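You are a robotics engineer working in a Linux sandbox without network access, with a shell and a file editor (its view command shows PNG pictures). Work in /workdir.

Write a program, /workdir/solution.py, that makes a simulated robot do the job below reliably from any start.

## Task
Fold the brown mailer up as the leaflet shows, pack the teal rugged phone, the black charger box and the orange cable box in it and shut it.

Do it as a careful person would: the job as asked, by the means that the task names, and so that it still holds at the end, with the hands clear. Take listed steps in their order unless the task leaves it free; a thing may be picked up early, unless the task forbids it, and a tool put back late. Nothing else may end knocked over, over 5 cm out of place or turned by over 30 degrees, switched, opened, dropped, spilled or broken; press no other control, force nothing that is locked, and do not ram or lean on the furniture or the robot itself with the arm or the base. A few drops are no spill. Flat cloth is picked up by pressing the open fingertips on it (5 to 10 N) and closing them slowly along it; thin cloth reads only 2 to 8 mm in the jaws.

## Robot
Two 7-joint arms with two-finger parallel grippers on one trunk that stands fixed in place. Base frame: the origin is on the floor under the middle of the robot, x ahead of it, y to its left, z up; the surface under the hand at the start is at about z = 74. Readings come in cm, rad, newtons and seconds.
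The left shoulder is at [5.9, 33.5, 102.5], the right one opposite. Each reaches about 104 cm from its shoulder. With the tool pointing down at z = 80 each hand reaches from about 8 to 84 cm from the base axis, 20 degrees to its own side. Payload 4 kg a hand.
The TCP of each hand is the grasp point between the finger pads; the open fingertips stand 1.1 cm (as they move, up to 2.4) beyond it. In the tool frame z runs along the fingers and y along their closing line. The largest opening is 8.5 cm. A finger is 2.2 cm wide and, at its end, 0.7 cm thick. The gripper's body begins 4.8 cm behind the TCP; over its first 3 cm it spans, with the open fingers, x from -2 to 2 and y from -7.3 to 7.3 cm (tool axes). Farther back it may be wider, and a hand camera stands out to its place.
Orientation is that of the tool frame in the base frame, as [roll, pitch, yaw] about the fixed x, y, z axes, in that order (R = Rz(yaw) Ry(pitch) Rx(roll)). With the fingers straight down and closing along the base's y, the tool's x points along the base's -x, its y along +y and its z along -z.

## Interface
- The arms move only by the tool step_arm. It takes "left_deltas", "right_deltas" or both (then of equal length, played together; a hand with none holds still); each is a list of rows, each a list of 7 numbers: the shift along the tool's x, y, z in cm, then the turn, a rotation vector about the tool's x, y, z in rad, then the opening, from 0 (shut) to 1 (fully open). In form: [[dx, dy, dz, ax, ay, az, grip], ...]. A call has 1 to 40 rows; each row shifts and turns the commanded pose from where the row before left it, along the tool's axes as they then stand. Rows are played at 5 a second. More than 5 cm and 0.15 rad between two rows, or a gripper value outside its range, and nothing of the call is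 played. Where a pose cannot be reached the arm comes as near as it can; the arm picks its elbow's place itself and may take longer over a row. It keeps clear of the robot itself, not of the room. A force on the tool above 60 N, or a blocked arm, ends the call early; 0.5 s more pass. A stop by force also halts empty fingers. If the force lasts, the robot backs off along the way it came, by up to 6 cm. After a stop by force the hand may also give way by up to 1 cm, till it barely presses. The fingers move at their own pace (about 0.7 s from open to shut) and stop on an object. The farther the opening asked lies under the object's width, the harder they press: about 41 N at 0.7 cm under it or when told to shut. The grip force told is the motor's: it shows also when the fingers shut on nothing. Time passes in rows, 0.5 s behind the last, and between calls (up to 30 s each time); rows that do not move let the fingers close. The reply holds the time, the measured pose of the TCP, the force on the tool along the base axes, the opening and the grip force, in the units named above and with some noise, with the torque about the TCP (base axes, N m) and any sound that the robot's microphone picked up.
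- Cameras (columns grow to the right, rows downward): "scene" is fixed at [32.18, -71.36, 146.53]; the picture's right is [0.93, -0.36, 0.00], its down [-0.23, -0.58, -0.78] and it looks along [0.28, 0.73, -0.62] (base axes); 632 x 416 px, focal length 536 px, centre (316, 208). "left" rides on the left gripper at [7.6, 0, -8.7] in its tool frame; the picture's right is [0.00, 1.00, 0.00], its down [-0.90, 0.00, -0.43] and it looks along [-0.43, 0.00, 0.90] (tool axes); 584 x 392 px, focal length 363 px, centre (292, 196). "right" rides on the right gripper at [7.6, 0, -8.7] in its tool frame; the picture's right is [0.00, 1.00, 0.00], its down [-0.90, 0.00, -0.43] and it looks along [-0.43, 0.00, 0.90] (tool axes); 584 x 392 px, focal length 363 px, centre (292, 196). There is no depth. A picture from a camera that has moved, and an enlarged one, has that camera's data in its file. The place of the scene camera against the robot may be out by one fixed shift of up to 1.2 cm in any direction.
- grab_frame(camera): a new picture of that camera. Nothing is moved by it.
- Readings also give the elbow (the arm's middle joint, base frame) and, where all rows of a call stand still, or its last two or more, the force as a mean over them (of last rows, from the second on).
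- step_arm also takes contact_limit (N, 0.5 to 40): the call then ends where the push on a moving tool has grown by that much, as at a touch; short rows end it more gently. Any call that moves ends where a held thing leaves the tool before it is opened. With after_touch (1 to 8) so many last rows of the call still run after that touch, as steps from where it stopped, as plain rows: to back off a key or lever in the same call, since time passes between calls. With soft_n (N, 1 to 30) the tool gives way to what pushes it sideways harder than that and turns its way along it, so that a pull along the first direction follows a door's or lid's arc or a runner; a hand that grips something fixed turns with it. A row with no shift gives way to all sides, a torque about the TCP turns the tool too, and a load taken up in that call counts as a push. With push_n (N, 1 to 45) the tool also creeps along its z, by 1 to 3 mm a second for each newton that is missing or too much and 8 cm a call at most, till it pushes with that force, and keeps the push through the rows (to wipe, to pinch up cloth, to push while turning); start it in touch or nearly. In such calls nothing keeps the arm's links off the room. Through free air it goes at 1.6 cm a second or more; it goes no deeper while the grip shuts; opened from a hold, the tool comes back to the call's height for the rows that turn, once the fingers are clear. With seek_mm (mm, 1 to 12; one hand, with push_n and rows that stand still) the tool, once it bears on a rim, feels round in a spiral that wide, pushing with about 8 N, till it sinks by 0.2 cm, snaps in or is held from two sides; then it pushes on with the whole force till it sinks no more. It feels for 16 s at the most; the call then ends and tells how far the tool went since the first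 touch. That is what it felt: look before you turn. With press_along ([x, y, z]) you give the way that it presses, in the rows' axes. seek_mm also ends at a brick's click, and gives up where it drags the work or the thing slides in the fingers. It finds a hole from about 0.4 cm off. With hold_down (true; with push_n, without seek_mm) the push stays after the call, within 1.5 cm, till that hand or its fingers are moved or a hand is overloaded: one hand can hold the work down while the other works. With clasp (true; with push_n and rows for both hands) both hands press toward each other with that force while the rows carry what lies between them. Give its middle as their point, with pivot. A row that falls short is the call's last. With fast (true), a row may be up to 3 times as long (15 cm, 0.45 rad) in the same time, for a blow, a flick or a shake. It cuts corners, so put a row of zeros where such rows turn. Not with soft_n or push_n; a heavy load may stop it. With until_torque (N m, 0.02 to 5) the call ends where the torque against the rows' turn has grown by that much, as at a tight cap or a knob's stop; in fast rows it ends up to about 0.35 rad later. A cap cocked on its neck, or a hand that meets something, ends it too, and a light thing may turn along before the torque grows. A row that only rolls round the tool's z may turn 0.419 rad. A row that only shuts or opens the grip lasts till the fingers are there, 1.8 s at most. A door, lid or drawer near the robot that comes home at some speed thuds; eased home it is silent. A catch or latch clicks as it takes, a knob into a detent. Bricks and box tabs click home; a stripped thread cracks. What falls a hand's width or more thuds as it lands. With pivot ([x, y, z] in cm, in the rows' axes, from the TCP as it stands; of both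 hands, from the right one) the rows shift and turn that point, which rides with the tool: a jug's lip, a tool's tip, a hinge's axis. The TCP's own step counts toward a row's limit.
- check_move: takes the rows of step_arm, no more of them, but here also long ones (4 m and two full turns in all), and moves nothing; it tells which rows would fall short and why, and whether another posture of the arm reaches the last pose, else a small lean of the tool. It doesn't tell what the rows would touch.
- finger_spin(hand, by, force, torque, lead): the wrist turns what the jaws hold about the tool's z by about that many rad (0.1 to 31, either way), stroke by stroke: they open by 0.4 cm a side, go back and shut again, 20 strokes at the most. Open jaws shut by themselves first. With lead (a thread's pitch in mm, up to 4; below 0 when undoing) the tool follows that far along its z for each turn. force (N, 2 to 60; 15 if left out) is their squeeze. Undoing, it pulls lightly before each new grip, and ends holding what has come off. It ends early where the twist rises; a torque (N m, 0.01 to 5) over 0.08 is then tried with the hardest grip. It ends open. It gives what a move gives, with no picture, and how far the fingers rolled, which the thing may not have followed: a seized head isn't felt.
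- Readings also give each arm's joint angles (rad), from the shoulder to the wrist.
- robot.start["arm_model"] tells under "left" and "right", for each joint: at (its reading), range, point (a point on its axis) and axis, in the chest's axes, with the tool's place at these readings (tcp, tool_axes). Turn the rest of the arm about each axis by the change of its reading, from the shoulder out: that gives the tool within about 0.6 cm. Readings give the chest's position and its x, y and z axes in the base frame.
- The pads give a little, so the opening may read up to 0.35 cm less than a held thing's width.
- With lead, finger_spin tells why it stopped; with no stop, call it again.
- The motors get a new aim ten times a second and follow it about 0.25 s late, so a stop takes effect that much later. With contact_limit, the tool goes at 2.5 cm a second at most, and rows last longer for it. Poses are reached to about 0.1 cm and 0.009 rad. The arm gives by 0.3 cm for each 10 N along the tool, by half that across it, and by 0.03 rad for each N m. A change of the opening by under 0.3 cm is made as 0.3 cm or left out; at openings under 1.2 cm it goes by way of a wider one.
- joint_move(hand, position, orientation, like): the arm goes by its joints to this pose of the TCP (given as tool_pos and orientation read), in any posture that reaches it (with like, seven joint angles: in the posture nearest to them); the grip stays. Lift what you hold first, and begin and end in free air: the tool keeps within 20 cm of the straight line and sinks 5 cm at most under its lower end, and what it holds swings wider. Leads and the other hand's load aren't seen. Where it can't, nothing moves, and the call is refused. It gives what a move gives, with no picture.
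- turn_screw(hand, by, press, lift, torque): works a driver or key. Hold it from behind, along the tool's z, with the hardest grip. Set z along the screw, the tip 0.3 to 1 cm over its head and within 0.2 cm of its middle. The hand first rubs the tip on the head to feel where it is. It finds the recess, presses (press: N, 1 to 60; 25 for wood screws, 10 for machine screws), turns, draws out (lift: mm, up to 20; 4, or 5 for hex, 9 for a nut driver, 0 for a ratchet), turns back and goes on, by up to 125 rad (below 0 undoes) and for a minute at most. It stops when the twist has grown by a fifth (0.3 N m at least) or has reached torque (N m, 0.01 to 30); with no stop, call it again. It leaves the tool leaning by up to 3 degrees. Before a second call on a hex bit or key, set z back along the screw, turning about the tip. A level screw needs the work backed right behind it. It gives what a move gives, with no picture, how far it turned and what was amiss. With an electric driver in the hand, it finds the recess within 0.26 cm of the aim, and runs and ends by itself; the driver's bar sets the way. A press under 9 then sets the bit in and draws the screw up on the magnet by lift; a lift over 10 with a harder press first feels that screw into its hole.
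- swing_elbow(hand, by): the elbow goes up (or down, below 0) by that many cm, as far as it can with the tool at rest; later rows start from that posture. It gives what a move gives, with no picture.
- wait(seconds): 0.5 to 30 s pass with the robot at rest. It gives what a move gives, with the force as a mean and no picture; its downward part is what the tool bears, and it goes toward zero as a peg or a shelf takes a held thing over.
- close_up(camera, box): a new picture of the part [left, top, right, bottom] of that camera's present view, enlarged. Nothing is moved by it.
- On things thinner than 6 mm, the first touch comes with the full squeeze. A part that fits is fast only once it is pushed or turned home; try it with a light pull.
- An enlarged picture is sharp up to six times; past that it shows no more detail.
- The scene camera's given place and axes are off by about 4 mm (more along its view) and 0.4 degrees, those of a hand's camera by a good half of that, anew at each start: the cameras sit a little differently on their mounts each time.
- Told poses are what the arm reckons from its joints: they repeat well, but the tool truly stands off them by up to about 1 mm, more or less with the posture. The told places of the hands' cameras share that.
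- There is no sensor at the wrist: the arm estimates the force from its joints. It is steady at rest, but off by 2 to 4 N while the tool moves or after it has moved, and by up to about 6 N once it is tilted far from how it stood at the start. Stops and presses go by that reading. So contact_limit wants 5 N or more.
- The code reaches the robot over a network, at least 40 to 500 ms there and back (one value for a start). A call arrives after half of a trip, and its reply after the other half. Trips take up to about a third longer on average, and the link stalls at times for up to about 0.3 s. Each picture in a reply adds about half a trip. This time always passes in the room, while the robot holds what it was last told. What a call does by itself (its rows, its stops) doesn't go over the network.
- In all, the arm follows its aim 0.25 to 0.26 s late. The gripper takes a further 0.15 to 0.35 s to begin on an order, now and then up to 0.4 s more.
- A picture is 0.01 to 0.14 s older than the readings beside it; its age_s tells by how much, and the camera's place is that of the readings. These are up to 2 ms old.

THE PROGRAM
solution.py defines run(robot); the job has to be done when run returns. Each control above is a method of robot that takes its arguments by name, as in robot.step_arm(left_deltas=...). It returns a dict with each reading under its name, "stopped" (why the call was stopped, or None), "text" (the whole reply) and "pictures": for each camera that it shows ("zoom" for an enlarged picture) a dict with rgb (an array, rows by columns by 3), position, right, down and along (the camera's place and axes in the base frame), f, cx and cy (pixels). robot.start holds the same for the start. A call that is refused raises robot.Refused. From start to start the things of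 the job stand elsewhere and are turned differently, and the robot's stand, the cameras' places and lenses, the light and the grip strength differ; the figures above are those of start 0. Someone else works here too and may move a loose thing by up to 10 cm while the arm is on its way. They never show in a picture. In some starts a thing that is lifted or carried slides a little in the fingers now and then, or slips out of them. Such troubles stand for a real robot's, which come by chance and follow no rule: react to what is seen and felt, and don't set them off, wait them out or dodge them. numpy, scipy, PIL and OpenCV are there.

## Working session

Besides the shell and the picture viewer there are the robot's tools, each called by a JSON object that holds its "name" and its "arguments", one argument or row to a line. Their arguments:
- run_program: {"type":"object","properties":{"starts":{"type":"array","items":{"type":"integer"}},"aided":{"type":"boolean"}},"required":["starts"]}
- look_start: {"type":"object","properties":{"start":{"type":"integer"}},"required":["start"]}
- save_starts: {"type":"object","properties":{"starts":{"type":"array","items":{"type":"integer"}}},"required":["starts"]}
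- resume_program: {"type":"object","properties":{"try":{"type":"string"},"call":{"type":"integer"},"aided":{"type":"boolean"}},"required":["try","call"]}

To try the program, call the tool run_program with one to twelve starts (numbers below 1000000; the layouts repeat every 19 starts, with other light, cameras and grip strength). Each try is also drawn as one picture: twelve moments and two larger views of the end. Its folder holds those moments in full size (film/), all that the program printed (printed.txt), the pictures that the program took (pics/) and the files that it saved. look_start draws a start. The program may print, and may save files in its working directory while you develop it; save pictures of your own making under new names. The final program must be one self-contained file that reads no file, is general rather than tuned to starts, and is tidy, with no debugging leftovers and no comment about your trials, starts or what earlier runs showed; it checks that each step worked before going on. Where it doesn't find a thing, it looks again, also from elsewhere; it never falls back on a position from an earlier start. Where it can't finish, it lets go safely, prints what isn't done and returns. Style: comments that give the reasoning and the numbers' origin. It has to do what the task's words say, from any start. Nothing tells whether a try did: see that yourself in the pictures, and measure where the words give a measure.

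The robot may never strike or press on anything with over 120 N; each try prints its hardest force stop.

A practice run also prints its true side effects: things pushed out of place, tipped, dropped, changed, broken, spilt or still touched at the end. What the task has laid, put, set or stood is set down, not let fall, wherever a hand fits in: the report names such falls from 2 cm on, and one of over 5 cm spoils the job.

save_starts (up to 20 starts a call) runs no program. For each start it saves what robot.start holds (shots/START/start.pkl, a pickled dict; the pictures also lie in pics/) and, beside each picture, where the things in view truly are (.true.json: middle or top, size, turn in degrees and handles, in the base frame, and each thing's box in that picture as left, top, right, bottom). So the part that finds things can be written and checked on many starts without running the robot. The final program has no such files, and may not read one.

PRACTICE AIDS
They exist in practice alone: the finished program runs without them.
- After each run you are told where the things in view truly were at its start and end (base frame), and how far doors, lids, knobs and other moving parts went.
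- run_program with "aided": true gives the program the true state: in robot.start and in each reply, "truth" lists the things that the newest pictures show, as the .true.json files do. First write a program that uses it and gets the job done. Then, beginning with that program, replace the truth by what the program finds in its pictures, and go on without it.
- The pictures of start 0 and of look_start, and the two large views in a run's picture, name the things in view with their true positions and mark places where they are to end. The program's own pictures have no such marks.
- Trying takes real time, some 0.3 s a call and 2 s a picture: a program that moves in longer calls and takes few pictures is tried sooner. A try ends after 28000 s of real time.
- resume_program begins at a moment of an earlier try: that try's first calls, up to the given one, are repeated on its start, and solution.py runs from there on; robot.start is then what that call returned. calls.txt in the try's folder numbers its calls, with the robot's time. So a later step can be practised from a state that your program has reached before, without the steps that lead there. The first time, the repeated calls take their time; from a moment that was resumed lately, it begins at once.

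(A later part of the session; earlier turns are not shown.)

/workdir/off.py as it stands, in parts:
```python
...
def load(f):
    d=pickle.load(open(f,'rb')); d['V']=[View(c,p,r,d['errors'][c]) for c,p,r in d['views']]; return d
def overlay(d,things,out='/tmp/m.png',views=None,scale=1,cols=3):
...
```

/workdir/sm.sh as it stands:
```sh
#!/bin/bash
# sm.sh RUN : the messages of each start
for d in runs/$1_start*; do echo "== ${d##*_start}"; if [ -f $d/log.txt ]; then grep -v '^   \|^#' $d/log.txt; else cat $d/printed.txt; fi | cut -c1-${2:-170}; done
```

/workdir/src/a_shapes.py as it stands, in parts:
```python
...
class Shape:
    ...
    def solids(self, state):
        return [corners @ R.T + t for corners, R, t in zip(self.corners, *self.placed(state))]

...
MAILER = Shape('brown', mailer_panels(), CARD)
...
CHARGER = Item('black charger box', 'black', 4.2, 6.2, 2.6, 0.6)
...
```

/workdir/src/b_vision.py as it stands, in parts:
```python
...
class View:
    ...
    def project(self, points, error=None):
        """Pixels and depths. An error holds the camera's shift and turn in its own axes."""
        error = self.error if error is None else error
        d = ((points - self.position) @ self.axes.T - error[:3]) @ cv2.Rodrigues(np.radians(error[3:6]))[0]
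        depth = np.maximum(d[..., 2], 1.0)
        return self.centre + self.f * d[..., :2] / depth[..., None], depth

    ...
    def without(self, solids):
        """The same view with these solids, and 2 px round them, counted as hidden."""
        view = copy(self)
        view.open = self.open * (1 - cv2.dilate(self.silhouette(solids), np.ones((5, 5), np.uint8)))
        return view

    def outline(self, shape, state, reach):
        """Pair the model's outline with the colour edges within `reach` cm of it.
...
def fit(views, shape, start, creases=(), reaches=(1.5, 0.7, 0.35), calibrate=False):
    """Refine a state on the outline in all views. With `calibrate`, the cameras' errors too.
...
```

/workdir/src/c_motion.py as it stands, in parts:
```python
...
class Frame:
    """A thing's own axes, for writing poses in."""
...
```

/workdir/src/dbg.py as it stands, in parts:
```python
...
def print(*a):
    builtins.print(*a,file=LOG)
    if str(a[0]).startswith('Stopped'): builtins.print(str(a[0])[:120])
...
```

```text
truly, parts that move: brown mailer left front ear turns from 90 (shut) to 0 (open) degrees: -0 at the start, -27.9 to 160.6 on the way, 89.5 at the end; brown mailer left outer wall turns from 90 (shut) to 0 (open) degrees: -0 at the start, -0 to 90.4 on the way, 89.6 at the end; brown mailer left wall top turns from 90 (shut) to 0 (open) degrees: -0 at the start, -0 to 97.2 on the way, 91.4 at the end; brown mailer left inner wall turns from 90 (shut) to 0 (open) degrees: 0 at the start, 0 to 109.4 on the way, 88 at the end; brown mailer front wall turns from 90 (shut) to 0 (open) degrees: 0 at the start, 0 to 147 on the way, 89.3 at the end; brown mailer right inner wall turns from 90 (shut) to 0 (open) degrees: 0 at the start, 0 to 110.6 on the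 way, 86.6 at the end; brown mailer right wall top turns from 90 (shut) to 0 (open) degrees: 0 at the start, 0 to 98.5 on the way, 92.7 at the end; brown mailer left back ear turns from 90 (shut) to 0 (open) degrees: 0 at the start, -28.7 to 154.9 on the way, 89.5 at the end

start 32: the program ran to its end; ended at 615 s after 346 calls; force stops 0; side effects: none; picture: runs/049_start32/film.png
truly, at the start (base frame, cm): brown mailer middle [36.8, 3.5, 74.1], turned -59.0 degrees; teal rugged phone middle [50.8, 36.2, 74.8], turned -143.0 degrees; brown mailer inside top [37.2, 3.7, 74.3], turned -59.0 degrees; black charger box middle [36.8, -23.7, 75.3], turned -104.0 degrees; orange cable box middle [47.7, -25.6, 74.9], turned -37.0 degrees; brown mailer left lid wing middle [46.7, 22.2, 74.1], turned to 0.0 degrees (shut 90.0, open 0.0); brown mailer tuck flap middle [59.6, 17.0, 74.1], turned to -0.0 degrees (shut 90.0, open 0.0); brown mailer lid middle [52.3, 12.6, 74.1], turned to -0.0 degrees (shut 90.0, open 0.0); brown mailer left back ear middle [38.4, 18.5, 74.1], turned to 0.0 degrees (shut 90.0, open 0.0); brown mailer right inner wall middle [47.0, -13.6, 74.1], turned to 0.0 degrees (shut 90.0, open 0.0); brown mailer back wall middle [44.7, 8.1, 74.1], turned to -0.0 degrees (shut 90.0, open 0.0); brown mailer right wall top middle [45.2, -10.7, 74.1], turned to 0.0 degrees (shut 90.0, open 0.0); black cased phone middle [57.6, 52.5, 79.7], turned -90.0 degrees; brown mailer right outer wall middle [43.5, -7.7, 74.1], turned to -0.0 degrees (shut 90.0, open 0.0); brown mailer right front ear middle [35.3, -11.5, 74.1], turned to -0.0 degrees (shut 90.0, open 0.0); brown mailer right lid wing middle [58.0, 3.2, 74.1], turned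 to 0.0 degrees (shut 90.0, open 0.0)
truly, at the end (base frame, cm): brown mailer middle [46.2, 5.3, 74.1], turned -89.0 degrees; teal rugged phone middle [45.4, 5.1, 75.1], turned 1.0 degrees; brown mailer inside top [46.6, 5.3, 74.3], turned -89.0 degrees; black charger box middle [36.8, -23.7, 75.3], turned -104.0 degrees; orange cable box middle [47.7, -25.6, 74.9], turned -37.0 degrees; brown mailer left lid wing middle [52.2, 16.4, 86.3], turned to 0.9 degrees (shut 90.0, open 0.0); brown mailer right lid wing middle [52.5, -5.7, 86.3], turned to 0.0 degrees (shut 90.0, open 0.0); brown mailer left wall top middle [46.0, 14.8, 80.4], turned to 92.5 degrees (shut 90.0, open 0.0); brown mailer right wall top middle [46.3, -4.2, 80.5], turned to 88.8 degrees (shut 90.0, open 0.0); black cased phone middle [57.6, 52.5, 79.7], turned -90.0 degrees; brown mailer left outer wall middle [46.0, 15.1, 77.3], turned to 89.6 degrees (shut 90.0, open 0.0); brown mailer right outer wall middle [46.3, -4.6, 77.3], turned to 89.6 degrees (shut 90.0, open 0.0); blue narrow plug middle [38.2, 50.3, 74.4], turned -90.0 degrees; brown mailer left back ear middle [49.3, 14.9, 77.2], turned to 89.5 degrees (shut 90.0, open 0.0); brown mailer left inner wall middle [46.0, 14.4, 77.3], turned to 86.8 degrees (shut 90.0, open 0.0); brown mailer right inner wall middle [46.3, -3.8, 77.4], turned to 90.6 degrees (shut 90.0, open 0.0)
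truly, parts that move: brown mailer left lid wing turns from 90 (shut) to 0 (open) degrees: 0 at the start, -1.2 to 1 on the way, 0.9 at the end; brown mailer tuck flap turns from 90 (shut) to 0 (open) degrees: -0 at the start, -0 to -0 on the way, -0 at the end; brown mailer lid turns from 90 (shut) to 0 (open) degrees: -0 at the start, -1.5 to 1.4 on the way, -1.5 at the end; brown mailer left back ear turns from 90 (shut) to 0 (open) degrees: 0 at the start, -29.1 to 158.7 on the way, 89.5 at the end; brown mailer right inner wall turns from 90 (shut) to 0 (open) degrees: 0 at the start, 0 to 110.2 on the way, 90.6 at the end; brown mailer back wall turns from 90 (shut) to 0 (open) degrees: -0 at the start, -0 to 148.4 on the way, 89.2 at the end; brown mailer right wall top turns from 90 (shut) to 0 (open) degrees: 0 at the start, -0.2 to 98.9 on the way, 88.8 at the end; brown mailer right outer wall turns from 90 (shut) to 0 (open) degrees: -0 at the start, -0.1 to 90.4 on the way, 89.6 at the end
Stopped: packing the black charger box did not work. Not done: packing the black charger box, packing the orange cable b

start 34: the program ran to its end; ended at 745 s after 332 calls; force stops 0; side effects: none; picture: runs/049_start34/film.png
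truly, at the start (base frame, cm): brown mailer middle [50.4, -9.8, 74.1], turned -80.0 degrees; teal rugged phone middle [71.4, 22.2, 74.8], turned 55.0 degrees; brown mailer inside top [50.8, -9.7, 74.3], turned -80.0 degrees; black charger box middle [63.6, -29.6, 75.3], turned 8.0 degrees; orange cable box middle [41.5, -34.6, 74.9], turned 26.0 degrees; brown mailer left inner wall middle [47.0, 9.8, 74.1], turned to 0.0 degrees (shut 90.0, open 0.0); brown mailer left wall top middle [47.6, 6.5, 74.1], turned to 0.0 degrees (shut 90.0, open 0.0); brown mailer left back ear middle [57.1, 3.6, 74.1], turned to 0.0 degrees (shut 90.0, open 0.0); brown mailer left outer wall middle [48.2, 3.0, 74.1], turned to -0.0 degrees (shut 90.0, open 0.0); brown mailer left lid wing middle [66.3, 4.1, 74.1], turned to 0.0 degrees (shut 90.0, open 0.0); brown mailer right inner wall middle [53.7, -29.4, 74.1], turned to 0.0 degrees (shut 90.0, open 0.0); brown mailer left front ear middle [39.6, 0.7, 74.1], turned to -0.0 degrees (shut 90.0, open 0.0); brown mailer right wall top middle [53.1, -26.0, 74.1], turned to 0.0 degrees (shut 90.0, open 0.0); brown mailer back wall middle [59.3, -8.3, 74.1], turned to -0.0 degrees (shut 90.0, open 0.0); brown mailer right front ear middle [43.6, -23.2, 74.1], turned to -0.0 degrees (shut 90.0, open 0.0); brown mailer right outer wall middle [52.5, -22.6, 74.1], turned to -0.0 degrees (shut 90.0, open 0.0)
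truly, at the end (base frame, cm): brown mailer left wall top middle [52.4, 7.7, 80.4], turned to 92.0 degrees (shut 90.0, open 0.0); blue narrow plug middle [53.2, 40.3, 74.4], turned -90.0 degrees; brown mailer right wall top middle [52.7, -11.3, 80.4], turned to 92.5 degrees (shut 90.0, open 0.0); brown mailer left outer wall middle [52.4, 8.0, 77.3], turned to 89.6 degrees (shut 90.0, open 0.0); brown mailer right outer wall middle [52.8, -11.7, 77.3], turned to 89.6 degrees (shut 90.0, open 0.0); brown mailer left lid wing middle [52.5, 6.9, 77.9], turned to 89.0 degrees (shut 90.0, open 0.0); blue wide plug middle [53.2, 44.7, 74.4], turned -90.0 degrees; blue usb cable middle [45.1, 42.5, 74.2]; brown mailer left inner wall middle [52.4, 7.3, 77.3], turned to 87.4 degrees (shut 90.0, open 0.0); brown mailer right lid wing middle [52.8, -10.5, 77.9], turned to 89.3 degrees (shut 90.0, open 0.0); brown mailer right inner wall middle [52.7, -10.9, 77.3], turned to 86.9 degrees (shut 90.0, open 0.0); black cased phone middle [72.6, 42.5, 79.7], turned -90.0 degrees; yellow narrow plug middle [53.2, 50.1, 74.4], turned -90.0 degrees; brown mailer lid middle [52.6, -1.8, 80.2], turned to 91.5 degrees (shut 90.0, open 0.0); yellow usb cable middle [45.1, 52.3, 74.2]; yellow wide plug middle [53.2, 54.5, 74.4], turned -90.0 degrees
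truly, parts that move: brown mailer left inner wall turns from 90 (shut) to 0 (open) degrees: 0 at the start, 0 to 109.4 on the way, 87.4 at the end; brown mailer left wall top turns from 90 (shut) to 0 (open) degrees: 0 at the start, -0.1 to 98.2 on the way, 92 at the end; brown mailer left back ear turns from 90 (shut) to 0 (open) degrees: 0 at the start, -29.6 to 158.7 on the way, 89.5 at the end; brown mailer left outer wall turns from 90 (shut) to 0 (open) degrees: -0 at the start, -0.1 to 90.4 on the way, 89.6 at the end; brown mailer left lid wing turns from 90 (shut) to 0 (open) degrees: 0 at the start, 0 to 153.5 on the way, 89 at the end; brown mailer right inner wall turns from 90 (shut) to 0 (open) degrees: 0 at the start, 0 to 109.3 on the way, 86.9 at the end; brown mailer left front ear turns from 90 (shut) to 0 (open) degrees: -0 at the start, -29.6 to 160.4 on the way, 89.5 at the end; brown mailer right wall top turns from 90 (shut) to 0 (open) degrees: 0 at the start, -0.6 to 98.7 on the way, 92.5 at the end

start 36: the program ran to its end; ended at 822 s after 379 calls; force stops 1, the hardest at 60 N; side effects: none; picture: runs/049_start36/film.png
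truly, at the start (base frame, cm): brown mailer middle [42.5, -5.8, 74.1], turned -86.0 degrees; teal rugged phone middle [55.8, 17.8, 74.8], turned 27.0 degrees; brown mailer inside top [42.9, -5.8, 74.3], turned -86.0 degrees; black charger box middle [63.3, -24.7, 75.3], turned 176.0 degrees; orange cable box middle [49.5, -37.5, 74.9], turned 96.0 degrees; brown mailer right inner wall middle [44.0, -25.6, 74.1], turned to 0.0 degrees (shut 90.0, open 0.0); brown mailer right wall top middle [43.8, -22.2, 74.1], turned to 0.0 degrees (shut 90.0, open 0.0); brown mailer right back ear middle [52.3, -17.2, 74.1], turned to -0.0 degrees (shut 90.0, open 0.0); brown mailer left wall top middle [41.3, 10.7, 74.1], turned to -0.0 degrees (shut 90.0, open 0.0); brown mailer left outer wall middle [41.5, 7.2, 74.1], turned to -0.0 degrees (shut 90.0, open 0.0); brown mailer left inner wall middle [41.0, 14.1, 74.1], turned to 0.0 degrees (shut 90.0, open 0.0); brown mailer right outer wall middle [43.5, -18.7, 74.1], turned to -0.0 degrees (shut 90.0, open 0.0); brown mailer left back ear middle [50.5, 7.0, 74.1], turned to 0.0 degrees (shut 90.0, open 0.0); brown mailer right lid wing middle [61.3, -15.4, 74.1], turned to 0.0 degrees (shut 90.0, open 0.0); brown mailer left front ear middle [32.7, 5.6, 74.1], turned to -0.0 degrees (shut 90.0, open 0.0); brown mailer left lid wing middle [59.6, 6.6, 74.1], turned to 0.0 degrees (shut 90.0, open 0.0)
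truly, at the end (base frame, cm): brown mailer right wall top middle [48.7, -13.0, 80.5], turned to 80.8 degrees (shut 90.0, open 0.0); brown mailer left wall top middle [49.0, 6.0, 80.4], turned to 91.9 degrees (shut 90.0, open 0.0); black cased phone middle [62.6, 42.5, 79.7], turned -90.0 degrees; blue narrow plug middle [43.2, 40.3, 74.4], turned -90.0 degrees; brown mailer right outer wall middle [48.7, -13.3, 77.3], turned to 89.6 degrees (shut 90.0, open 0.0); brown mailer left outer wall middle [49.0, 6.4, 77.3], turned to 89.6 degrees (shut 90.0, open 0.0); brown mailer right inner wall middle [48.7, -12.6, 77.5], turned to 98.5 degrees (shut 90.0, open 0.0); brown mailer left lid wing middle [49.1, 5.2, 77.9], turned to 89.0 degrees (shut 90.0, open 0.0); brown mailer left inner wall middle [49.0, 5.6, 77.3], turned to 87.4 degrees (shut 90.0, open 0.0); blue wide plug middle [43.2, 44.7, 74.4], turned -90.0 degrees; blue usb cable middle [35.1, 42.5, 74.2]; white cased phone middle [62.6, 51.5, 79.7], turned -90.0 degrees; yellow narrow plug middle [43.2, 50.1, 74.4], turned -90.0 degrees; brown mailer lid middle [48.9, -3.5, 80.2], turned to 91.5 degrees (shut 90.0, open 0.0); brown mailer back wall middle [54.7, -3.6, 77.3], turned to 90.8 degrees (shut 90.0, open 0.0); brown mailer front wall middle [42.9, -3.4, 77.3], turned to 89.4 degrees (shut 90.0, open 0.0)
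truly, parts that move: brown mailer right inner wall turns from 90 (shut) to 0 (open) degrees: 0 at the start, -0.1 to 100.3 on the way, 98.5 at the end; brown mailer right wall top turns from 90 (shut) to 0 (open) degrees: 0 at the start, -0.5 to 98.4 on the way, 80.8 at the end; brown mailer right back ear turns from 90 (shut) to 0 (open) degrees: -0 at the start, -27.8 to 157.1 on the way, 89.5 at the end; brown mailer left wall top turns from 90 (shut) to 0 (open) degrees: -0 at the start, -0.3 to 98.4 on the way, 91.9 at the end; brown mailer left outer wall turns from 90 (shut) to 0 (open) degrees: -0 at the start, -0.1 to 90.4 on the way, 89.6 at the end; brown mailer left inner wall turns from 90 (shut) to 0 (open) degrees: 0 at the start, -0.1 to 106.6 on the way, 87.4 at the end; brown mailer right outer wall turns from 90 (shut) to 0 (open) degrees: -0 at the start, -0.1 to 90.4 on the way, 89.6 at the end; brown mailer left back ear turns from 90 (shut) to 0 (open) degrees: 0 at the start, -29.7 to 156.5 on the way, 89.5 at the end

start 37: the program ran to its end; ended at 756 s after 398 calls; force stops 1, the hardest at 60 N; side effects: none; picture: runs/049_start37/film.png
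truly, at the start (base frame, cm): brown mailer middle [35.4, 1.9, 74.1], turned -77.0 degrees; teal rugged phone middle [60.3, 32.4, 74.8], turned 148.0 degrees; brown mailer inside top [35.8, 2.0, 74.3], turned -77.0 degrees; black charger box middle [62.4, -15.3, 75.3], turned 9.0 degrees; orange cable box middle [41.7, -25.7, 74.9], turned -85.0 degrees; brown mailer right back ear middle [46.8, -7.9, 74.1], turned to -0.0 degrees (shut 90.0, open 0.0); brown mailer right inner wall middle [39.9, -17.5, 74.1], turned to 0.0 degrees (shut 90.0, open 0.0); brown mailer right wall top middle [39.1, -14.2, 74.1], turned to 0.0 degrees (shut 90.0, open 0.0); brown mailer right lid wing middle [55.4, -4.8, 74.1], turned to 0.0 degrees (shut 90.0, open 0.0); brown mailer right outer wall middle [38.3, -10.8, 74.1], turned to -0.0 degrees (shut 90.0, open 0.0); brown mailer left lid wing middle [50.4, 16.7, 74.1], turned to 0.0 degrees (shut 90.0, open 0.0); brown mailer left back ear middle [41.3, 15.7, 74.1], turned to 0.0 degrees (shut 90.0, open 0.0); brown mailer right front ear middle [29.4, -12.0, 74.1], turned to -0.0 degrees (shut 90.0, open 0.0); brown mailer back wall middle [44.2, 3.9, 74.1], turned to -0.0 degrees (shut 90.0, open 0.0); brown mailer lid middle [52.9, 5.9, 74.1], turned to -0.0 degrees (shut 90.0, open 0.0); black cased phone middle [62.6, 52.5, 79.7], turned -90.0 degrees
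truly, at the end (base frame, cm): brown mailer right wall top middle [49.3, -5.2, 80.4], turned to 92.3 degrees (shut 90.0, open 0.0); brown mailer left wall top middle [49.3, 13.8, 80.4], turned to 92.5 degrees (shut 90.0, open 0.0); brown mailer right outer wall middle [49.3, -5.6, 77.3], turned to 89.6 degrees (shut 90.0, open 0.0); black cased phone middle [62.6, 52.5, 79.7], turned -90.0 degrees; brown mailer left outer wall middle [49.3, 14.1, 77.3], turned to 89.6 degrees (shut 90.0, open 0.0); brown mailer right lid wing middle [49.4, -4.5, 77.9], turned to 89.0 degrees (shut 90.0, open 0.0); blue narrow plug middle [43.2, 50.3, 74.4], turned -90.0 degrees; brown mailer right inner wall middle [49.3, -4.9, 77.3], turned to 87.1 degrees (shut 90.0, open 0.0); brown mailer left lid wing middle [49.4, 13.0, 77.9], turned to 89.0 degrees (shut 90.0, open 0.0); brown mailer left inner wall middle [49.3, 13.4, 77.3], turned to 86.9 degrees (shut 90.0, open 0.0); blue wide plug middle [43.2, 54.7, 74.4], turned -90.0 degrees; blue usb cable middle [35.1, 52.5, 74.2]; brown mailer lid middle [49.4, 4.3, 80.2], turned to 91.5 degrees (shut 90.0, open 0.0); white cased phone middle [62.6, 61.5, 79.7], turned -90.0 degrees; yellow narrow plug middle [43.2, 60.1, 74.4], turned -90.0 degrees; powerbank middle [47.0, -57.0, 75.5], turned -90.0 degrees
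truly, parts that move: brown mailer right back ear turns from 90 (shut) to 0 (open) degrees: -0 at the start, -29.3 to 157.3 on the way, 89.5 at the end; brown mailer right inner wall turns from 90 (shut) to 0 (open) degrees: 0 at the start, 0 to 108.1 on the way, 87.1 at the end; brown mailer right wall top turns from 90 (shut) to 0 (open) degrees: 0 at the start, -0.2 to 98.7 on the way, 92.3 at the end; brown mailer right lid wing turns from 90 (shut) to 0 (open) degrees: 0 at the start, 0 to 153.7 on the way, 89 at the end; brown mailer right outer wall turns from 90 (shut) to 0 (open) degrees: -0 at the start, -0.1 to 90.4 on the way, 89.6 at the end; brown mailer left lid wing turns from 90 (shut) to 0 (open) degrees: 0 at the start, -0.6 to 151.1 on the way, 89 at the end; brown mailer left back ear turns from 90 (shut) to 0 (open) degrees: 0 at the start, -28.1 to 156.4 on the way, 89.5 at the end; brown mailer right front ear turns from 90 (shut) to 0 (open) degrees: -0 at the start, -28 to 159.4 on the way, 89.5 at the end

start 42: the program ran to its end; ended at 803 s after 349 calls; force stops 0; side effects: none; picture: runs/049_start42/film.png
truly, at the start (base frame, cm): brown mailer middle [49.2, -2.1, 74.1], turned -118.0 degrees; teal rugged phone middle [64.2, 30.6, 74.8], turned -146.0 degrees; brown mailer inside top [49.5, -2.3, 74.3], turned -118.0 degrees; black charger box middle [50.2, -24.9, 75.3], turned -96.0 degrees; orange cable box middle [62.4, -44.0, 74.9], turned -169.0 degrees; brown mailer left front ear middle [46.9, 12.8, 74.1], turned to -0.0 degrees (shut 90.0, open 0.0); brown mailer front wall middle [41.2, 2.1, 74.1], turned to 0.0 degrees (shut 90.0, open 0.0); brown mailer right back ear middle [51.4,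 -17.0, 74.1], turned to -0.0 degrees (shut 90.0, open 0.0); brown mailer left outer wall middle [55.2, 9.4, 74.1], turned to -0.0 degrees (shut 90.0, open 0.0); brown mailer left wall top middle [56.8, 12.5, 74.1], turned to -0.0 degrees (shut 90.0, open 0.0); brown mailer right inner wall middle [39.9, -19.8, 74.1], turned to 0.0 degrees (shut 90.0, open 0.0); brown mailer right wall top middle [41.5, -16.7, 74.1], turned to 0.0 degrees (shut 90.0, open 0.0); brown mailer right lid wing middle [60.0, -20.3, 74.1], turned to 0.0 degrees (shut 90.0, open 0.0); brown mailer right outer wall middle [43.1, -13.6, 74.1], turned to -0.0 degrees (shut 90.0, open 0.0); brown mailer left inner wall middle [58.4, 15.5, 74.1], turned to 0.0 degrees (shut 90.0, open 0.0); brown mailer left back ear middle [62.7, 4.5, 74.1], turned to 0.0 degrees (shut 90.0, open 0.0)
truly, at the end (base frame, cm): blue narrow plug middle [53.2, 45.3, 74.4], turned -90.0 degrees; brown mailer right wall top middle [53.4, -4.4, 80.4], turned to 92.2 degrees (shut 90.0, open 0.0); brown mailer left wall top middle [53.0, 14.6, 80.5], turned to 87.6 degrees (shut 90.0, open 0.0); blue wide plug middle [53.2, 49.7, 74.4], turned -90.0 degrees; blue usb cable middle [45.1, 47.5, 74.2]; brown mailer right outer wall middle [53.4, -4.7, 77.3], turned to 89.6 degrees (shut 90.0, open 0.0); brown mailer right lid wing middle [53.4, -3.6, 77.9], turned to 89.5 degrees (shut 90.0, open 0.0); brown mailer left outer wall middle [53.0, 15.0, 77.3], turned to 89.6 degrees (shut 90.0, open 0.0); brown mailer right inner wall middle [53.4, -4.0, 77.3], turned to 87.2 degrees (shut 90.0, open 0.0); black cased phone middle [72.6, 47.5, 79.7], turned -90.0 degrees; brown mailer left lid wing middle [53.2, 13.8,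 77.9], turned to 90.2 degrees (shut 90.0, open 0.0); brown mailer left inner wall middle [53.0, 14.3, 77.4], turned to 91.8 degrees (shut 90.0, open 0.0); yellow narrow plug middle [53.2, 55.1, 74.4], turned -90.0 degrees; yellow usb cable middle [45.1, 57.3, 74.2]; yellow wide plug middle [53.2, 59.5, 74.4], turned -90.0 degrees; white cased phone middle [72.6, 56.5, 79.7], turned -90.0 degrees
truly, parts that move: brown mailer left front ear turns from 90 (shut) to 0 (open) degrees: -0 at the start, -33.4 to 159.7 on the way, 89.5 at the end; brown mailer front wall turns from 90 (shut) to 0 (open) degrees: 0 at the start, 0 to 148.4 on the way, 89.3 at the end; brown mailer right back ear turns from 90 (shut) to 0 (open) degrees: -0 at the start, -26.6 to 154.2 on the way, 89.5 at the end; brown mailer left outer wall turns from 90 (shut) to 0 (open) degrees: -0 at the start, -0 to 90.4 on the way, 89.6 at the end; brown mailer left wall top turns from 90 (shut) to 0 (open) degrees: -0 at the start, -0.4 to 95.6 on the way, 87.6 at the end; brown mailer right inner wall turns from 90 (shut) to 0 (open) degrees: 0 at the start, 0 to 108.9 on the way, 87.2 at the end; brown mailer right wall top turns from 90 (shut) to 0 (open) degrees: 0 at the start, -0.3 to 98.4 on the way, 92.2 at the end; brown mailer right lid wing turns from 90 (shut) to 0 (open) degrees: 0 at the start, -0.7 to 155.3 on the way, 89.5 at the end

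start 48: the program ran to its end; ended at 850 s after 375 calls; force stops 1, the hardest at 60 N; side effects: none; picture: runs/049_start48/film.png
truly, at the start (base frame, cm): brown mailer middle [52.5, 14.4, 74.1], turned 150.0 degrees; teal rugged phone middle [65.9, 36.0, 74.8], turned 46.0 degrees; brown mailer inside top [52.3, 14.1, 74.3], turned 150.0 degrees; black charger box middle [69.8, -15.9, 75.3], turned -175.0 degrees; orange cable box middle [43.6, -23.2, 74.9], turned -140.0 degrees; brown mailer left lid wing middle [53.1, -6.7, 74.1], turned to 0.0 degrees (shut 90.0, open 0.0); brown mailer tuck flap middle [39.3, -8.5, 74.1], turned to -0.0 degrees (shut 90.0, open 0.0); brown mailer left back ear middle [58.6, 0.6, 74.1], turned to 0.0 degrees (shut 90.0, open 0.0); brown mailer lid middle [43.6, -1.1, 74.1], turned to -0.0 degrees (shut 90.0, open 0.0); brown mailer right front ear middle [46.5, 28.2, 74.1], turned to -0.0 degrees (shut 90.0, open 0.0); brown mailer right outer wall middle [41.3, 20.9, 74.1], turned to -0.0 degrees (shut 90.0, open 0.0); brown mailer front wall middle [57.0, 22.2, 74.1], turned to 0.0 degrees (shut 90.0, open 0.0); brown mailer right wall top middle [38.3, 22.7, 74.1], turned to 0.0 degrees (shut 90.0, open 0.0); brown mailer back wall middle [48.0, 6.6, 74.1], turned to -0.0 degrees (shut 90.0, open 0.0); brown mailer right inner wall middle [35.3, 24.4, 74.1], turned to 0.0 degrees (shut 90.0, open 0.0); brown mailer right back ear middle [37.6, 12.7, 74.1], turned to -0.0 degrees (shut 90.0, open 0.0)
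truly, at the end (base frame, cm): brown mailer middle [48.7, 8.9, 74.1], turned -91.0 degrees; teal rugged phone middle [47.9, 9.0, 75.1], turned 179.0 degrees; brown mailer inside top [49.1, 8.8, 74.3], turned -91.0 degrees; black charger box middle [69.8, -15.9, 75.3], turned -175.0 degrees; orange cable box middle [43.6, -23.2, 74.9], turned -140.0 degrees; brown mailer right lid wing middle [54.7, -2.3, 86.3], turned to 0.3 degrees (shut 90.0, open 0.0); brown mailer left lid wing middle [54.8, 19.8, 86.3], turned to 4.8 degrees (shut 90.0, open 0.0); blue narrow plug middle [48.2, 50.3, 74.4], turned -90.0 degrees; brown mailer right wall top middle [48.5, -0.7, 80.4], turned to 92.7 degrees (shut 90.0, open 0.0); brown mailer left wall top middle [48.8, 18.4, 80.4], turned to 92.6 degrees (shut 90.0, open 0.0); blue wide plug middle [48.2, 54.7, 74.4], turned -90.0 degrees; brown mailer right outer wall middle [48.5, -1.0, 77.3], turned to 89.6 degrees (shut 90.0, open 0.0); blue usb cable middle [40.1, 52.5, 74.2]; brown mailer left outer wall middle [48.8, 18.7, 77.3], turned to 89.6 degrees (shut 90.0, open 0.0); brown mailer right back ear middle [51.9, -0.7, 77.2], turned to 89.5 degrees (shut 90.0, open 0.0); brown mailer right inner wall middle [48.5, -0.3, 77.3], turned to 86.6 degrees (shut 90.0, open 0.0)
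truly, parts that move: brown mailer left lid wing turns from 90 (shut) to 0 (open) degrees: 0 at the start, 0 to 5 on the way, 4.8 at the end; brown mailer tuck flap turns from 90 (shut) to 0 (open) degrees: -0 at the start, -0 to 0.1 on the way, 0.1 at the end; brown mailer left back ear turns from 90 (shut) to 0 (open) degrees: 0 at the start, -25 to 156 on the way, 89.5 at the end; brown mailer lid turns from 90 (shut) to 0 (open) degrees: -0 at the start, -1.5 to 1.5 on the way, -1.5 at the end; brown mailer right front ear turns from 90 (shut) to 0 (open) degrees: -0 at the start, -33.6 to 167.2 on the way, 89.5 at the end; brown mailer right outer wall turns from 90 (shut) to 0 (open) degrees: -0 at the start, -0.1 to 90.4 on the way, 89.6 at the end; brown mailer front wall turns from 90 (shut) to 0 (open) degrees: 0 at the start, -0.4 to 148.4 on the way, 89.5 at the end; brown mailer right wall top turns from 90 (shut) to 0 (open) degrees: 0 at the start, -0.1 to 98.5 on the way, 92.7 at the end
Stopped: packing the black charger box did not work. Not done: packing the black charger box, packing the orange cable b

start 41: the program ran to its end; ended at 705 s after 374 calls; force stops 0; side effects: none; picture: runs/049_start41/film.png
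truly, at the start (base frame, cm): brown mailer middle [32.3, -7.0, 74.1], turned -76.0 degrees; teal rugged phone middle [49.4, 30.5, 74.8], turned -115.0 degrees; brown mailer inside top [32.7, -6.9, 74.3], turned -76.0 degrees; black charger box middle [27.3, -34.7, 75.3], turned -48.0 degrees; orange cable box middle [48.3, -31.3, 74.9], turned 109.0 degrees; brown mailer left lid wing middle [47.1, 8.1, 74.1], turned to 0.0 degrees (shut 90.0, open 0.0); brown mailer tuck flap middle [58.0, -0.6, 74.1], turned to 0.0 degrees (shut 90.0, open 0.0); brown mailer lid middle [49.7, -2.6, 74.1], turned to -0.0 degrees (shut 90.0, open 0.0); brown mailer left back ear middle [38.0, 6.9, 74.1], turned to 0.0 degrees (shut 90.0, open 0.0); mailer leaflet middle [77.5, 2.5, 87.3], turned -91.0 degrees; brown mailer back wall middle [41.1, -4.8, 74.1], turned to -0.0 degrees (shut 90.0, open 0.0); brown mailer right lid wing middle [52.4, -13.3, 74.1], turned to 0.0 degrees (shut 90.0, open 0.0); brown mailer left outer wall middle [29.1, 5.6, 74.1], turned to -0.0 degrees (shut 90.0, open 0.0); brown mailer left wall top middle [28.3, 9.0, 74.1], turned to -0.0 degrees (shut 90.0, open 0.0); brown mailer left inner wall middle [27.5, 12.3, 74.1], turned to 0.0 degrees (shut 90.0, open 0.0); powerbank middle [42.0, -62.0, 75.5], turned -90.0 degrees
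truly, at the end (base frame, cm): brown mailer right wall top middle [46.8, -10.5, 80.4], turned to 92.2 degrees (shut 90.0, open 0.0); brown mailer left wall top middle [47.1, 8.5, 80.5], turned to 80.9 degrees (shut 90.0, open 0.0); black cased phone middle [57.6, 47.5, 79.7], turned -90.0 degrees; brown mailer right outer wall middle [46.7, -10.8, 77.3], turned to 89.6 degrees (shut 90.0, open 0.0); brown mailer left outer wall middle [47.1, 8.9, 77.3], turned to 89.6 degrees (shut 90.0, open 0.0); brown mailer right lid wing middle [46.9, -9.7, 77.9], turned to 89.0 degrees (shut 90.0, open 0.0); brown mailer right inner wall middle [46.8, -10.1, 77.3], turned to 87.2 degrees (shut 90.0, open 0.0); brown mailer left lid wing middle [47.2, 7.8, 77.9], turned to 89.1 degrees (shut 90.0, open 0.0); brown mailer left inner wall middle [47.1, 8.2, 77.5], turned to 98.3 degrees (shut 90.0, open 0.0); blue narrow plug middle [38.2, 45.3, 74.4], turned -90.0 degrees; blue wide plug middle [38.2, 49.7, 74.4], turned -90.0 degrees; white cased phone middle [57.6, 56.5, 79.7], turned -90.0 degrees; brown mailer lid middle [47.0, -1.0, 80.2], turned to 91.5 degrees (shut 90.0, open 0.0); blue usb cable middle [30.1, 47.5, 74.2]; yellow narrow plug middle [38.2, 55.1, 74.4], turned -90.0 degrees; powerbank middle [42.0, -62.0, 75.5], turned -90.0 degrees
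truly, parts that move: brown mailer left lid wing turns from 90 (shut) to 0 (open) degrees: 0 at the start, -0.4 to 151.7 on the way, 89.1 at the end; brown mailer tuck flap turns from 90 (shut) to 0 (open) degrees: 0 at the start, -3 to 108.1 on the way, 88.1 at the end; brown mailer lid turns from 90 (shut) to 0 (open) degrees: -0 at the start, -4 to 91.5 on the way, 91.5 at the end; brown mailer left back ear turns from 90 (shut) to 0 (open) degrees: 0 at the start, -29.9 to 156.5 on the way, 89.5 at the end; brown mailer back wall turns from 90 (shut) to 0 (open) degrees: -0 at the start, -0 to 148.6 on the way, 90.8 at the end; brown mailer right lid wing turns from 90 (shut) to 0 (open) degrees: 0 at the start, 0 to 151.6 on the way, 89 at the end; brown mailer left outer wall turns from 90 (shut) to 0 (open) degrees: -0 at the start, -0.1 to 90.4 on the way, 89.6 at the end; brown mailer left wall top turns from 90 (shut) to 0 (open) degrees: -0 at the start, -0.2 to 98.4 on the way, 80.9 at the end

start 47: the program ran to its end; ended at 654 s after 324 calls; force stops 0; side effects: none; picture: runs/049_start47/film.png
truly, at the start (base frame, cm): brown mailer middle [47.4, -10.9, 74.1], turned -92.0 degrees; teal rugged phone middle [56.3, 19.6, 74.8], turned 109.0 degrees; brown mailer inside top [47.8, -10.9, 74.3], turned -92.0 degrees; black charger box middle [47.7, -40.0, 75.3], turned -133.0 degrees; orange cable box middle [65.4, -34.6, 74.9], turned -19.0 degrees; brown mailer right inner wall middle [46.9, -30.8, 74.1], turned to 0.0 degrees (shut 90.0, open 0.0); brown mailer right wall top middle [47.0, -27.4, 74.1], turned to 0.0 degrees (shut 90.0, open 0.0); brown mailer right outer wall middle [47.1, -23.9, 74.1], turned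 to -0.0 degrees (shut 90.0, open 0.0); brown mailer right back ear middle [56.0, -23.2, 74.1], turned to -0.0 degrees (shut 90.0, open 0.0); brown mailer right lid wing middle [65.1, -22.4, 74.1], turned to 0.0 degrees (shut 90.0, open 0.0); brown mailer right front ear middle [38.2, -22.8, 74.1], turned to -0.0 degrees (shut 90.0, open 0.0); brown mailer left front ear middle [38.8, 1.5, 74.1], turned to -0.0 degrees (shut 90.0, open 0.0); brown mailer left outer wall middle [47.7, 2.1, 74.1], turned to -0.0 degrees (shut 90.0, open 0.0); brown mailer left wall top middle [47.8, 5.6, 74.1], turned to -0.0 degrees (shut 90.0, open 0.0); brown mailer left inner wall middle [47.9, 9.0, 74.1], turned to 0.0 degrees (shut 90.0, open 0.0); brown mailer front wall middle [38.4, -10.7, 74.1], turned to 0.0 degrees (shut 90.0, open 0.0)
truly, at the end (base frame, cm): brown mailer right wall top middle [48.4, -19.4, 80.4], turned to 92.6 degrees (shut 90.0, open 0.0); brown mailer left wall top middle [48.0, -0.4, 80.5], turned to 89.4 degrees (shut 90.0, open 0.0); blue narrow plug middle [48.2, 35.3, 74.4], turned -90.0 degrees; brown mailer right outer wall middle [48.4, -19.8, 77.3], turned to 89.6 degrees (shut 90.0, open 0.0); brown mailer left outer wall middle [48.0, -0.1, 77.3], turned to 89.6 degrees (shut 90.0, open 0.0); brown mailer right lid wing middle [48.5, -18.6, 77.9], turned to 89.1 degrees (shut 90.0, open 0.0); brown mailer left lid wing middle [48.1, -1.2, 77.9], turned to 89.1 degrees (shut 90.0, open 0.0); brown mailer right inner wall middle [48.4, -19.0, 77.3], turned to 86.7 degrees (shut 90.0, open 0.0); brown mailer left inner wall middle [48.0, -0.8, 77.4], turned to 90.0 degrees (shut 90.0, open 0.0); blue usb cable middle [40.1, 37.5, 74.2];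 blue wide plug middle [48.2, 39.7, 74.4], turned -90.0 degrees; black cased phone middle [67.6, 37.5, 79.7], turned -90.0 degrees; yellow narrow plug middle [48.2, 45.1, 74.4], turned -90.0 degrees; brown mailer lid middle [48.3, -9.9, 80.2], turned to 91.5 degrees (shut 90.0, open 0.0); brown mailer front wall middle [42.3, -10.0, 77.3], turned to 89.3 degrees (shut 90.0, open 0.0); brown mailer back wall middle [54.1, -9.8, 77.3], turned to 90.8 degrees (shut 90.0, open 0.0)
truly, parts that move: brown mailer right inner wall turns from 90 (shut) to 0 (open) degrees: 0 at the start, -0.1 to 107.9 on the way, 86.7 at the end; brown mailer right wall top turns from 90 (shut) to 0 (open) degrees: 0 at the start, -0.3 to 98.4 on the way, 92.6 at the end; brown mailer right outer wall turns from 90 (shut) to 0 (open) degrees: -0 at the start, -0.1 to 90.4 on the way, 89.6 at the end; brown mailer right back ear turns from 90 (shut) to 0 (open) degrees: -0 at the start, -28.1 to 150.5 on the way, 89.5 at the end; brown mailer right lid wing turns from 90 (shut) to 0 (open) degrees: 0 at the start, 0 to 154.9 on the way, 89.1 at the end; brown mailer right front ear turns from 90 (shut) to 0 (open) degrees: -0 at the start, -29.2 to 169 on the way, 89.6 at the end; brown mailer left front ear turns from 90 (shut) to 0 (open) degrees: -0 at the start, -29.2 to 162.1 on the way, 89.5 at the end; brown mailer left outer wall turns from 90 (shut) to 0 (open) degrees: -0 at the start, -0.1 to 90.4 on the way, 89.6 at the end

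start 51: the program ran to its end; ended at 741 s after 364 calls; force stops 0; side effects: none; picture: runs/049_start51/film.png
truly, at the start (base frame, cm): brown mailer middle [36.8, 3.5, 74.1], turned -59.0 degrees; teal rugged phone middle [50.8, 36.2, 74.8], turned -143.0 degrees; brown mailer inside top [37.2, 3.7, 74.3], turned -59.0 degrees; black charger box middle [36.8, -23.7, 75.3], turned -104.0 degrees; orange cable box middle [47.7, -25.6, 74.9], turned -37.0 degrees; brown mailer right inner wall middle [47.0, -13.6, 74.1], turned to 0.0 degrees (shut 90.0, open 0.0); brown mailer right wall top middle [45.2, -10.7, 74.1], turned to 0.0 degrees (shut 90.0, open 0.0); brown mailer right outer wall middle [43.5, -7.7, 74.1], turned to -0.0 degrees (shut 90.0, open 0.0); brown mailer right front ear middle [35.3, -11.5, 74.1], turned to -0.0 degrees (shut 90.0, open 0.0); brown mailer left back ear middle [38.4, 18.5, 74.1], turned to 0.0 degrees (shut 90.0, open 0.0); brown mailer left lid wing middle [46.7, 22.2, 74.1], turned to 0.0 degrees (shut 90.0, open 0.0); brown mailer right back ear middle [50.7, -2.4, 74.1], turned to -0.0 degrees (shut 90.0, open 0.0); brown mailer back wall middle [44.7, 8.1, 74.1], turned to -0.0 degrees (shut 90.0, open 0.0); brown mailer lid middle [52.3, 12.6, 74.1], turned to -0.0 degrees (shut 90.0, open 0.0); brown mailer left outer wall middle [30.2, 14.7, 74.1], turned to -0.0 degrees (shut 90.0, open 0.0); brown mailer left wall top middle [28.5, 17.7, 74.1], turned to 0.0 degrees (shut 90.0, open 0.0)
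truly, at the end (base frame, cm): brown mailer right wall top middle [46.1, -4.1, 80.4], turned to 91.8 degrees (shut 90.0, open 0.0); brown mailer left wall top middle [45.9, 14.9, 80.4], turned to 92.6 degrees (shut 90.0, open 0.0); black cased phone middle [57.6, 52.5, 79.7], turned -90.0 degrees; brown mailer right outer wall middle [46.1, -4.5, 77.3], turned to 89.6 degrees (shut 90.0, open 0.0); brown mailer left outer wall middle [45.9, 15.2, 77.3], turned to 89.6 degrees (shut 90.0, open 0.0); blue narrow plug middle [38.2, 50.3, 74.4], turned -90.0 degrees; brown mailer right lid wing middle [46.2, -3.4, 77.9], turned to 89.0 degrees (shut 90.0, open 0.0); brown mailer right inner wall middle [46.1, -3.8, 77.3], turned to 87.5 degrees (shut 90.0, open 0.0); brown mailer left lid wing middle [46.0, 14.1, 77.9], turned to 89.2 degrees (shut 90.0, open 0.0); brown mailer left inner wall middle [45.9, 14.5, 77.3], turned to 86.7 degrees (shut 90.0, open 0.0); blue wide plug middle [38.2, 54.7, 74.4], turned -90.0 degrees; blue usb cable middle [30.1, 52.5, 74.2]; white cased phone middle [57.6, 61.5, 79.7], turned -90.0 degrees; brown mailer lid middle [46.1, 5.4, 80.2], turned to 91.5 degrees (shut 90.0, open 0.0); yellow narrow plug middle [38.2, 60.1, 74.4], turned -90.0 degrees; brown mailer front wall middle [40.1, 5.3, 77.3], turned to 89.3 degrees (shut 90.0, open 0.0)
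truly, parts that move: brown mailer right inner wall turns from 90 (shut) to 0 (open) degrees: 0 at the start, 0 to 109 on the way, 87.5 at the end; brown mailer right wall top turns from 90 (shut) to 0 (open) degrees: 0 at the start, -1 to 98.8 on the way, 91.8 at the end; brown mailer right outer wall turns from 90 (shut) to 0 (open) degrees: -0 at the start, -0 to 90.4 on the way, 89.6 at the end; brown mailer right front ear turns from 90 (shut) to 0 (open) degrees: -0 at the start, -43.7 to 166.9 on the way, 89.5 at the end; brown mailer left back ear turns from 90 (shut) to 0 (open) degrees: 0 at the start, -25.2 to 156.9 on the way, 89.5 at the end; brown mailer left lid wing turns from 90 (shut) to 0 (open) degrees: 0 at the start, -0.6 to 155.1 on the way, 89.2 at the end; brown mailer right back ear turns from 90 (shut) to 0 (open) degrees: -0 at the start, -28.6 to 156.9 on the way, 89.5 at the end; brown mailer back wall turns from 90 (shut) to 0 (open) degrees: -0 at the start, -0 to 146.8 on the way, 90.8 at the end
```

```bash
cd /workdir; ./sm.sh 049; grep -h "black\|Stopped" runs/049_start32/log.txt runs/049_start48/log.txt | cut -c1-140; grep -h "hover black" runs/049*/log.txt | awk '{print $3}' | sort | uniq -c
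```

```text
== 21
== 22
== 28
== 32
packing the black charger box: the black charger box is no longer where it was
packing the black charger box: the black charger box is no longer where it was
packing the black charger box: the black charger box is no longer where it was
packing the black charger box: the black charger box is no longer where it was
packing the black charger box: the black charger box is no longer where it was
Stopped: packing the black charger box did not work. Not done: packing the black charger box, packing the orange cable box, folding in the right wing, folding in the left
== 34
== 36
folding up the front wall: the left hand was stopped: stopped in row 2 (right hand): the force on the tool passed its limit at 60 N (the readings are from after the stop)
== 37
folding up the front wall: the right hand was stopped: stopped in row 2 (left hand): the force on the tool passed its limit at 60 N (the readings are from after the stop)
== 41
packing the orange cable box: the orange cable box slipped out
== 42
== 47
== 48
folding up the front wall: the right hand was stopped: stopped in row 2 (left hand): the force on the tool passed its limit at 60 N (the readings are from after the stop)
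packing the black charger box: the black charger box is no longer where it was
packing the black charger box: the black charger box is no longer where it was
packing the black charger box: the black charger box is no longer where it was
packing the black charger box: the black charger box is no longer where it was
packing the black charger box: the black charger box is no longer where it was
Stopped: packing the black charger box did not work. Not done: packing the black charger box, packing the orange cable box, folding in the right wing, folding in the left
== 51
   black  [ 36.9 -23.7  76.2] None
   hover black  q0.44 [-0.1 -0.  -0.6] None
packing the black charger box: the black charger box is no longer where it was
   black  [ 36.9 -23.7  76.7] None
   hover black  q0.47 [-0.1 -0.  -1.1] None
packing the black charger box: the black charger box is no longer where it was
   black  [ 36.9 -23.7  76.8] None
   hover black  q0.47 [-0.1 -0.  -1.4] None
packing the black charger box: the black charger box is no longer where it was
   black  [ 36.9 -23.7  77.9] None
   hover black  q0.41 [-0.1  0.  -2.3] None
packing the black charger box: the black charger box is no longer where it was
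   black  [ 36.9 -23.7  76.8] None
   hover black  q0.47 [-0.   0.  -1.4] None
packing the black charger box: the black charger box is no longer where it was
Stopped: packing the black charger box did not work. Not done: packing the black charger box, packing the orange cable box, folding in the r
   black  [ 69.7 -15.8   6.5] None
   hover black  q0.50 [ 0.1 -0.2 -1.5] None
packing the black charger box: the black charger box is no longer where it was
   black  [ 69.8 -16.1   4.5] None
   hover black  q0.53 [0.  0.1 0.3] None
packing the black charger box: the black charger box is no longer where it was
   black  [ 69.7 -15.9  10.5] None
   hover black  q0.79 [ 0.2  0.1 -2.1] None
   hover black  q0.50 [ 0.1 -0.  -2.7] None
packing the black charger box: the black charger box is no longer where it was
   black  [ 69.8 -15.9  11.2] None
   hover black  q0.79 [ 0.1  0.  -2.9] None
   hover black  q0.50 [ 0.1 -0.  -3.1] None
packing the black charger box: the black charger box is no longer where it was
   black  [ 69.8 -15.9  11.1] None
   hover black  q0.76 [ 0.1  0.1 -2.8] None
   hover black  q0.50 [ 0.1 -0.  -3.2] None
packing the black charger box: the black charger box is no longer where it was
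Stopped: packing the black charger box did not work. Not done: packing the black charger box, packing the orange cable box, folding in the r
      1 q0.41
      1 q0.44
      3 q0.47
      4 q0.50
      1 q0.53
      1 q0.65
      1 q0.76
      5 q0.79
      1 q0.85
      1 q0.88
      1 q0.91
      3 q0.94
      1 q0.97
      9 q1.00
```

```bash
cd /workdir && cat > /tmp/h.py <<'E'
exec(open('/workdir/off.py').read())
ims=[]
for run in ('049_start32','049_start48'):
    fs=[f for f in sorted(glob.glob(f'/workdir/runs/{run}/look*.pkl')) if (lambda d:d['tag']=='hover' and 'black' in d['item'])(pickle.load(open(f,'rb')))]
    for f in (fs[0],fs[-1]):
        d=load(f); V=[d['V'][0].without(MAILER.solids(d['state']))]
        st,q=fit(V,CHARGER,d['start'],reaches=(2.5,1.5,.7,.35)); idx,nrm,found,n=V[0].outline(CHARGER,st,.35); print(f,q,len(idx),n)
        im=overlay(d,[(CHARGER,st)],out=None,scale=2); c=V[0].project(Frame(st).origin)[0]*2
        for p in found: cv2.circle(im,tuple(np.int32((p+.5)*2)),2,(255,0,0),-1)
        k=np.uint8(np.clip(V[0].contrasts['black']*60,0,255)); k=cv2.cvtColor(cv2.resize(k,None,fx=2,fy=2),cv2.COLOR_GRAY2RGB)
        cr=lambda a:cv2.getRectSubPix(a,(340,400),tuple(map(float,c)))
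        ims.append(np.hstack([cr(im),cr(k)]))
cv2.imwrite('/tmp/m.png',np.vstack([np.hstack(ims[:2]),np.hstack(ims[2:])])[...,::-1])
E
python3 /tmp/h.py
```

```text
/workdir/runs/049_start32/look22.pkl 0.4411764705882353 15 34
/workdir/runs/049_start32/look38.pkl 0.47058823529411764 16 34
/workdir/runs/049_start48/look24.pkl 0.5 34 34
/workdir/runs/049_start48/look43.pkl 0.5 34 34
```

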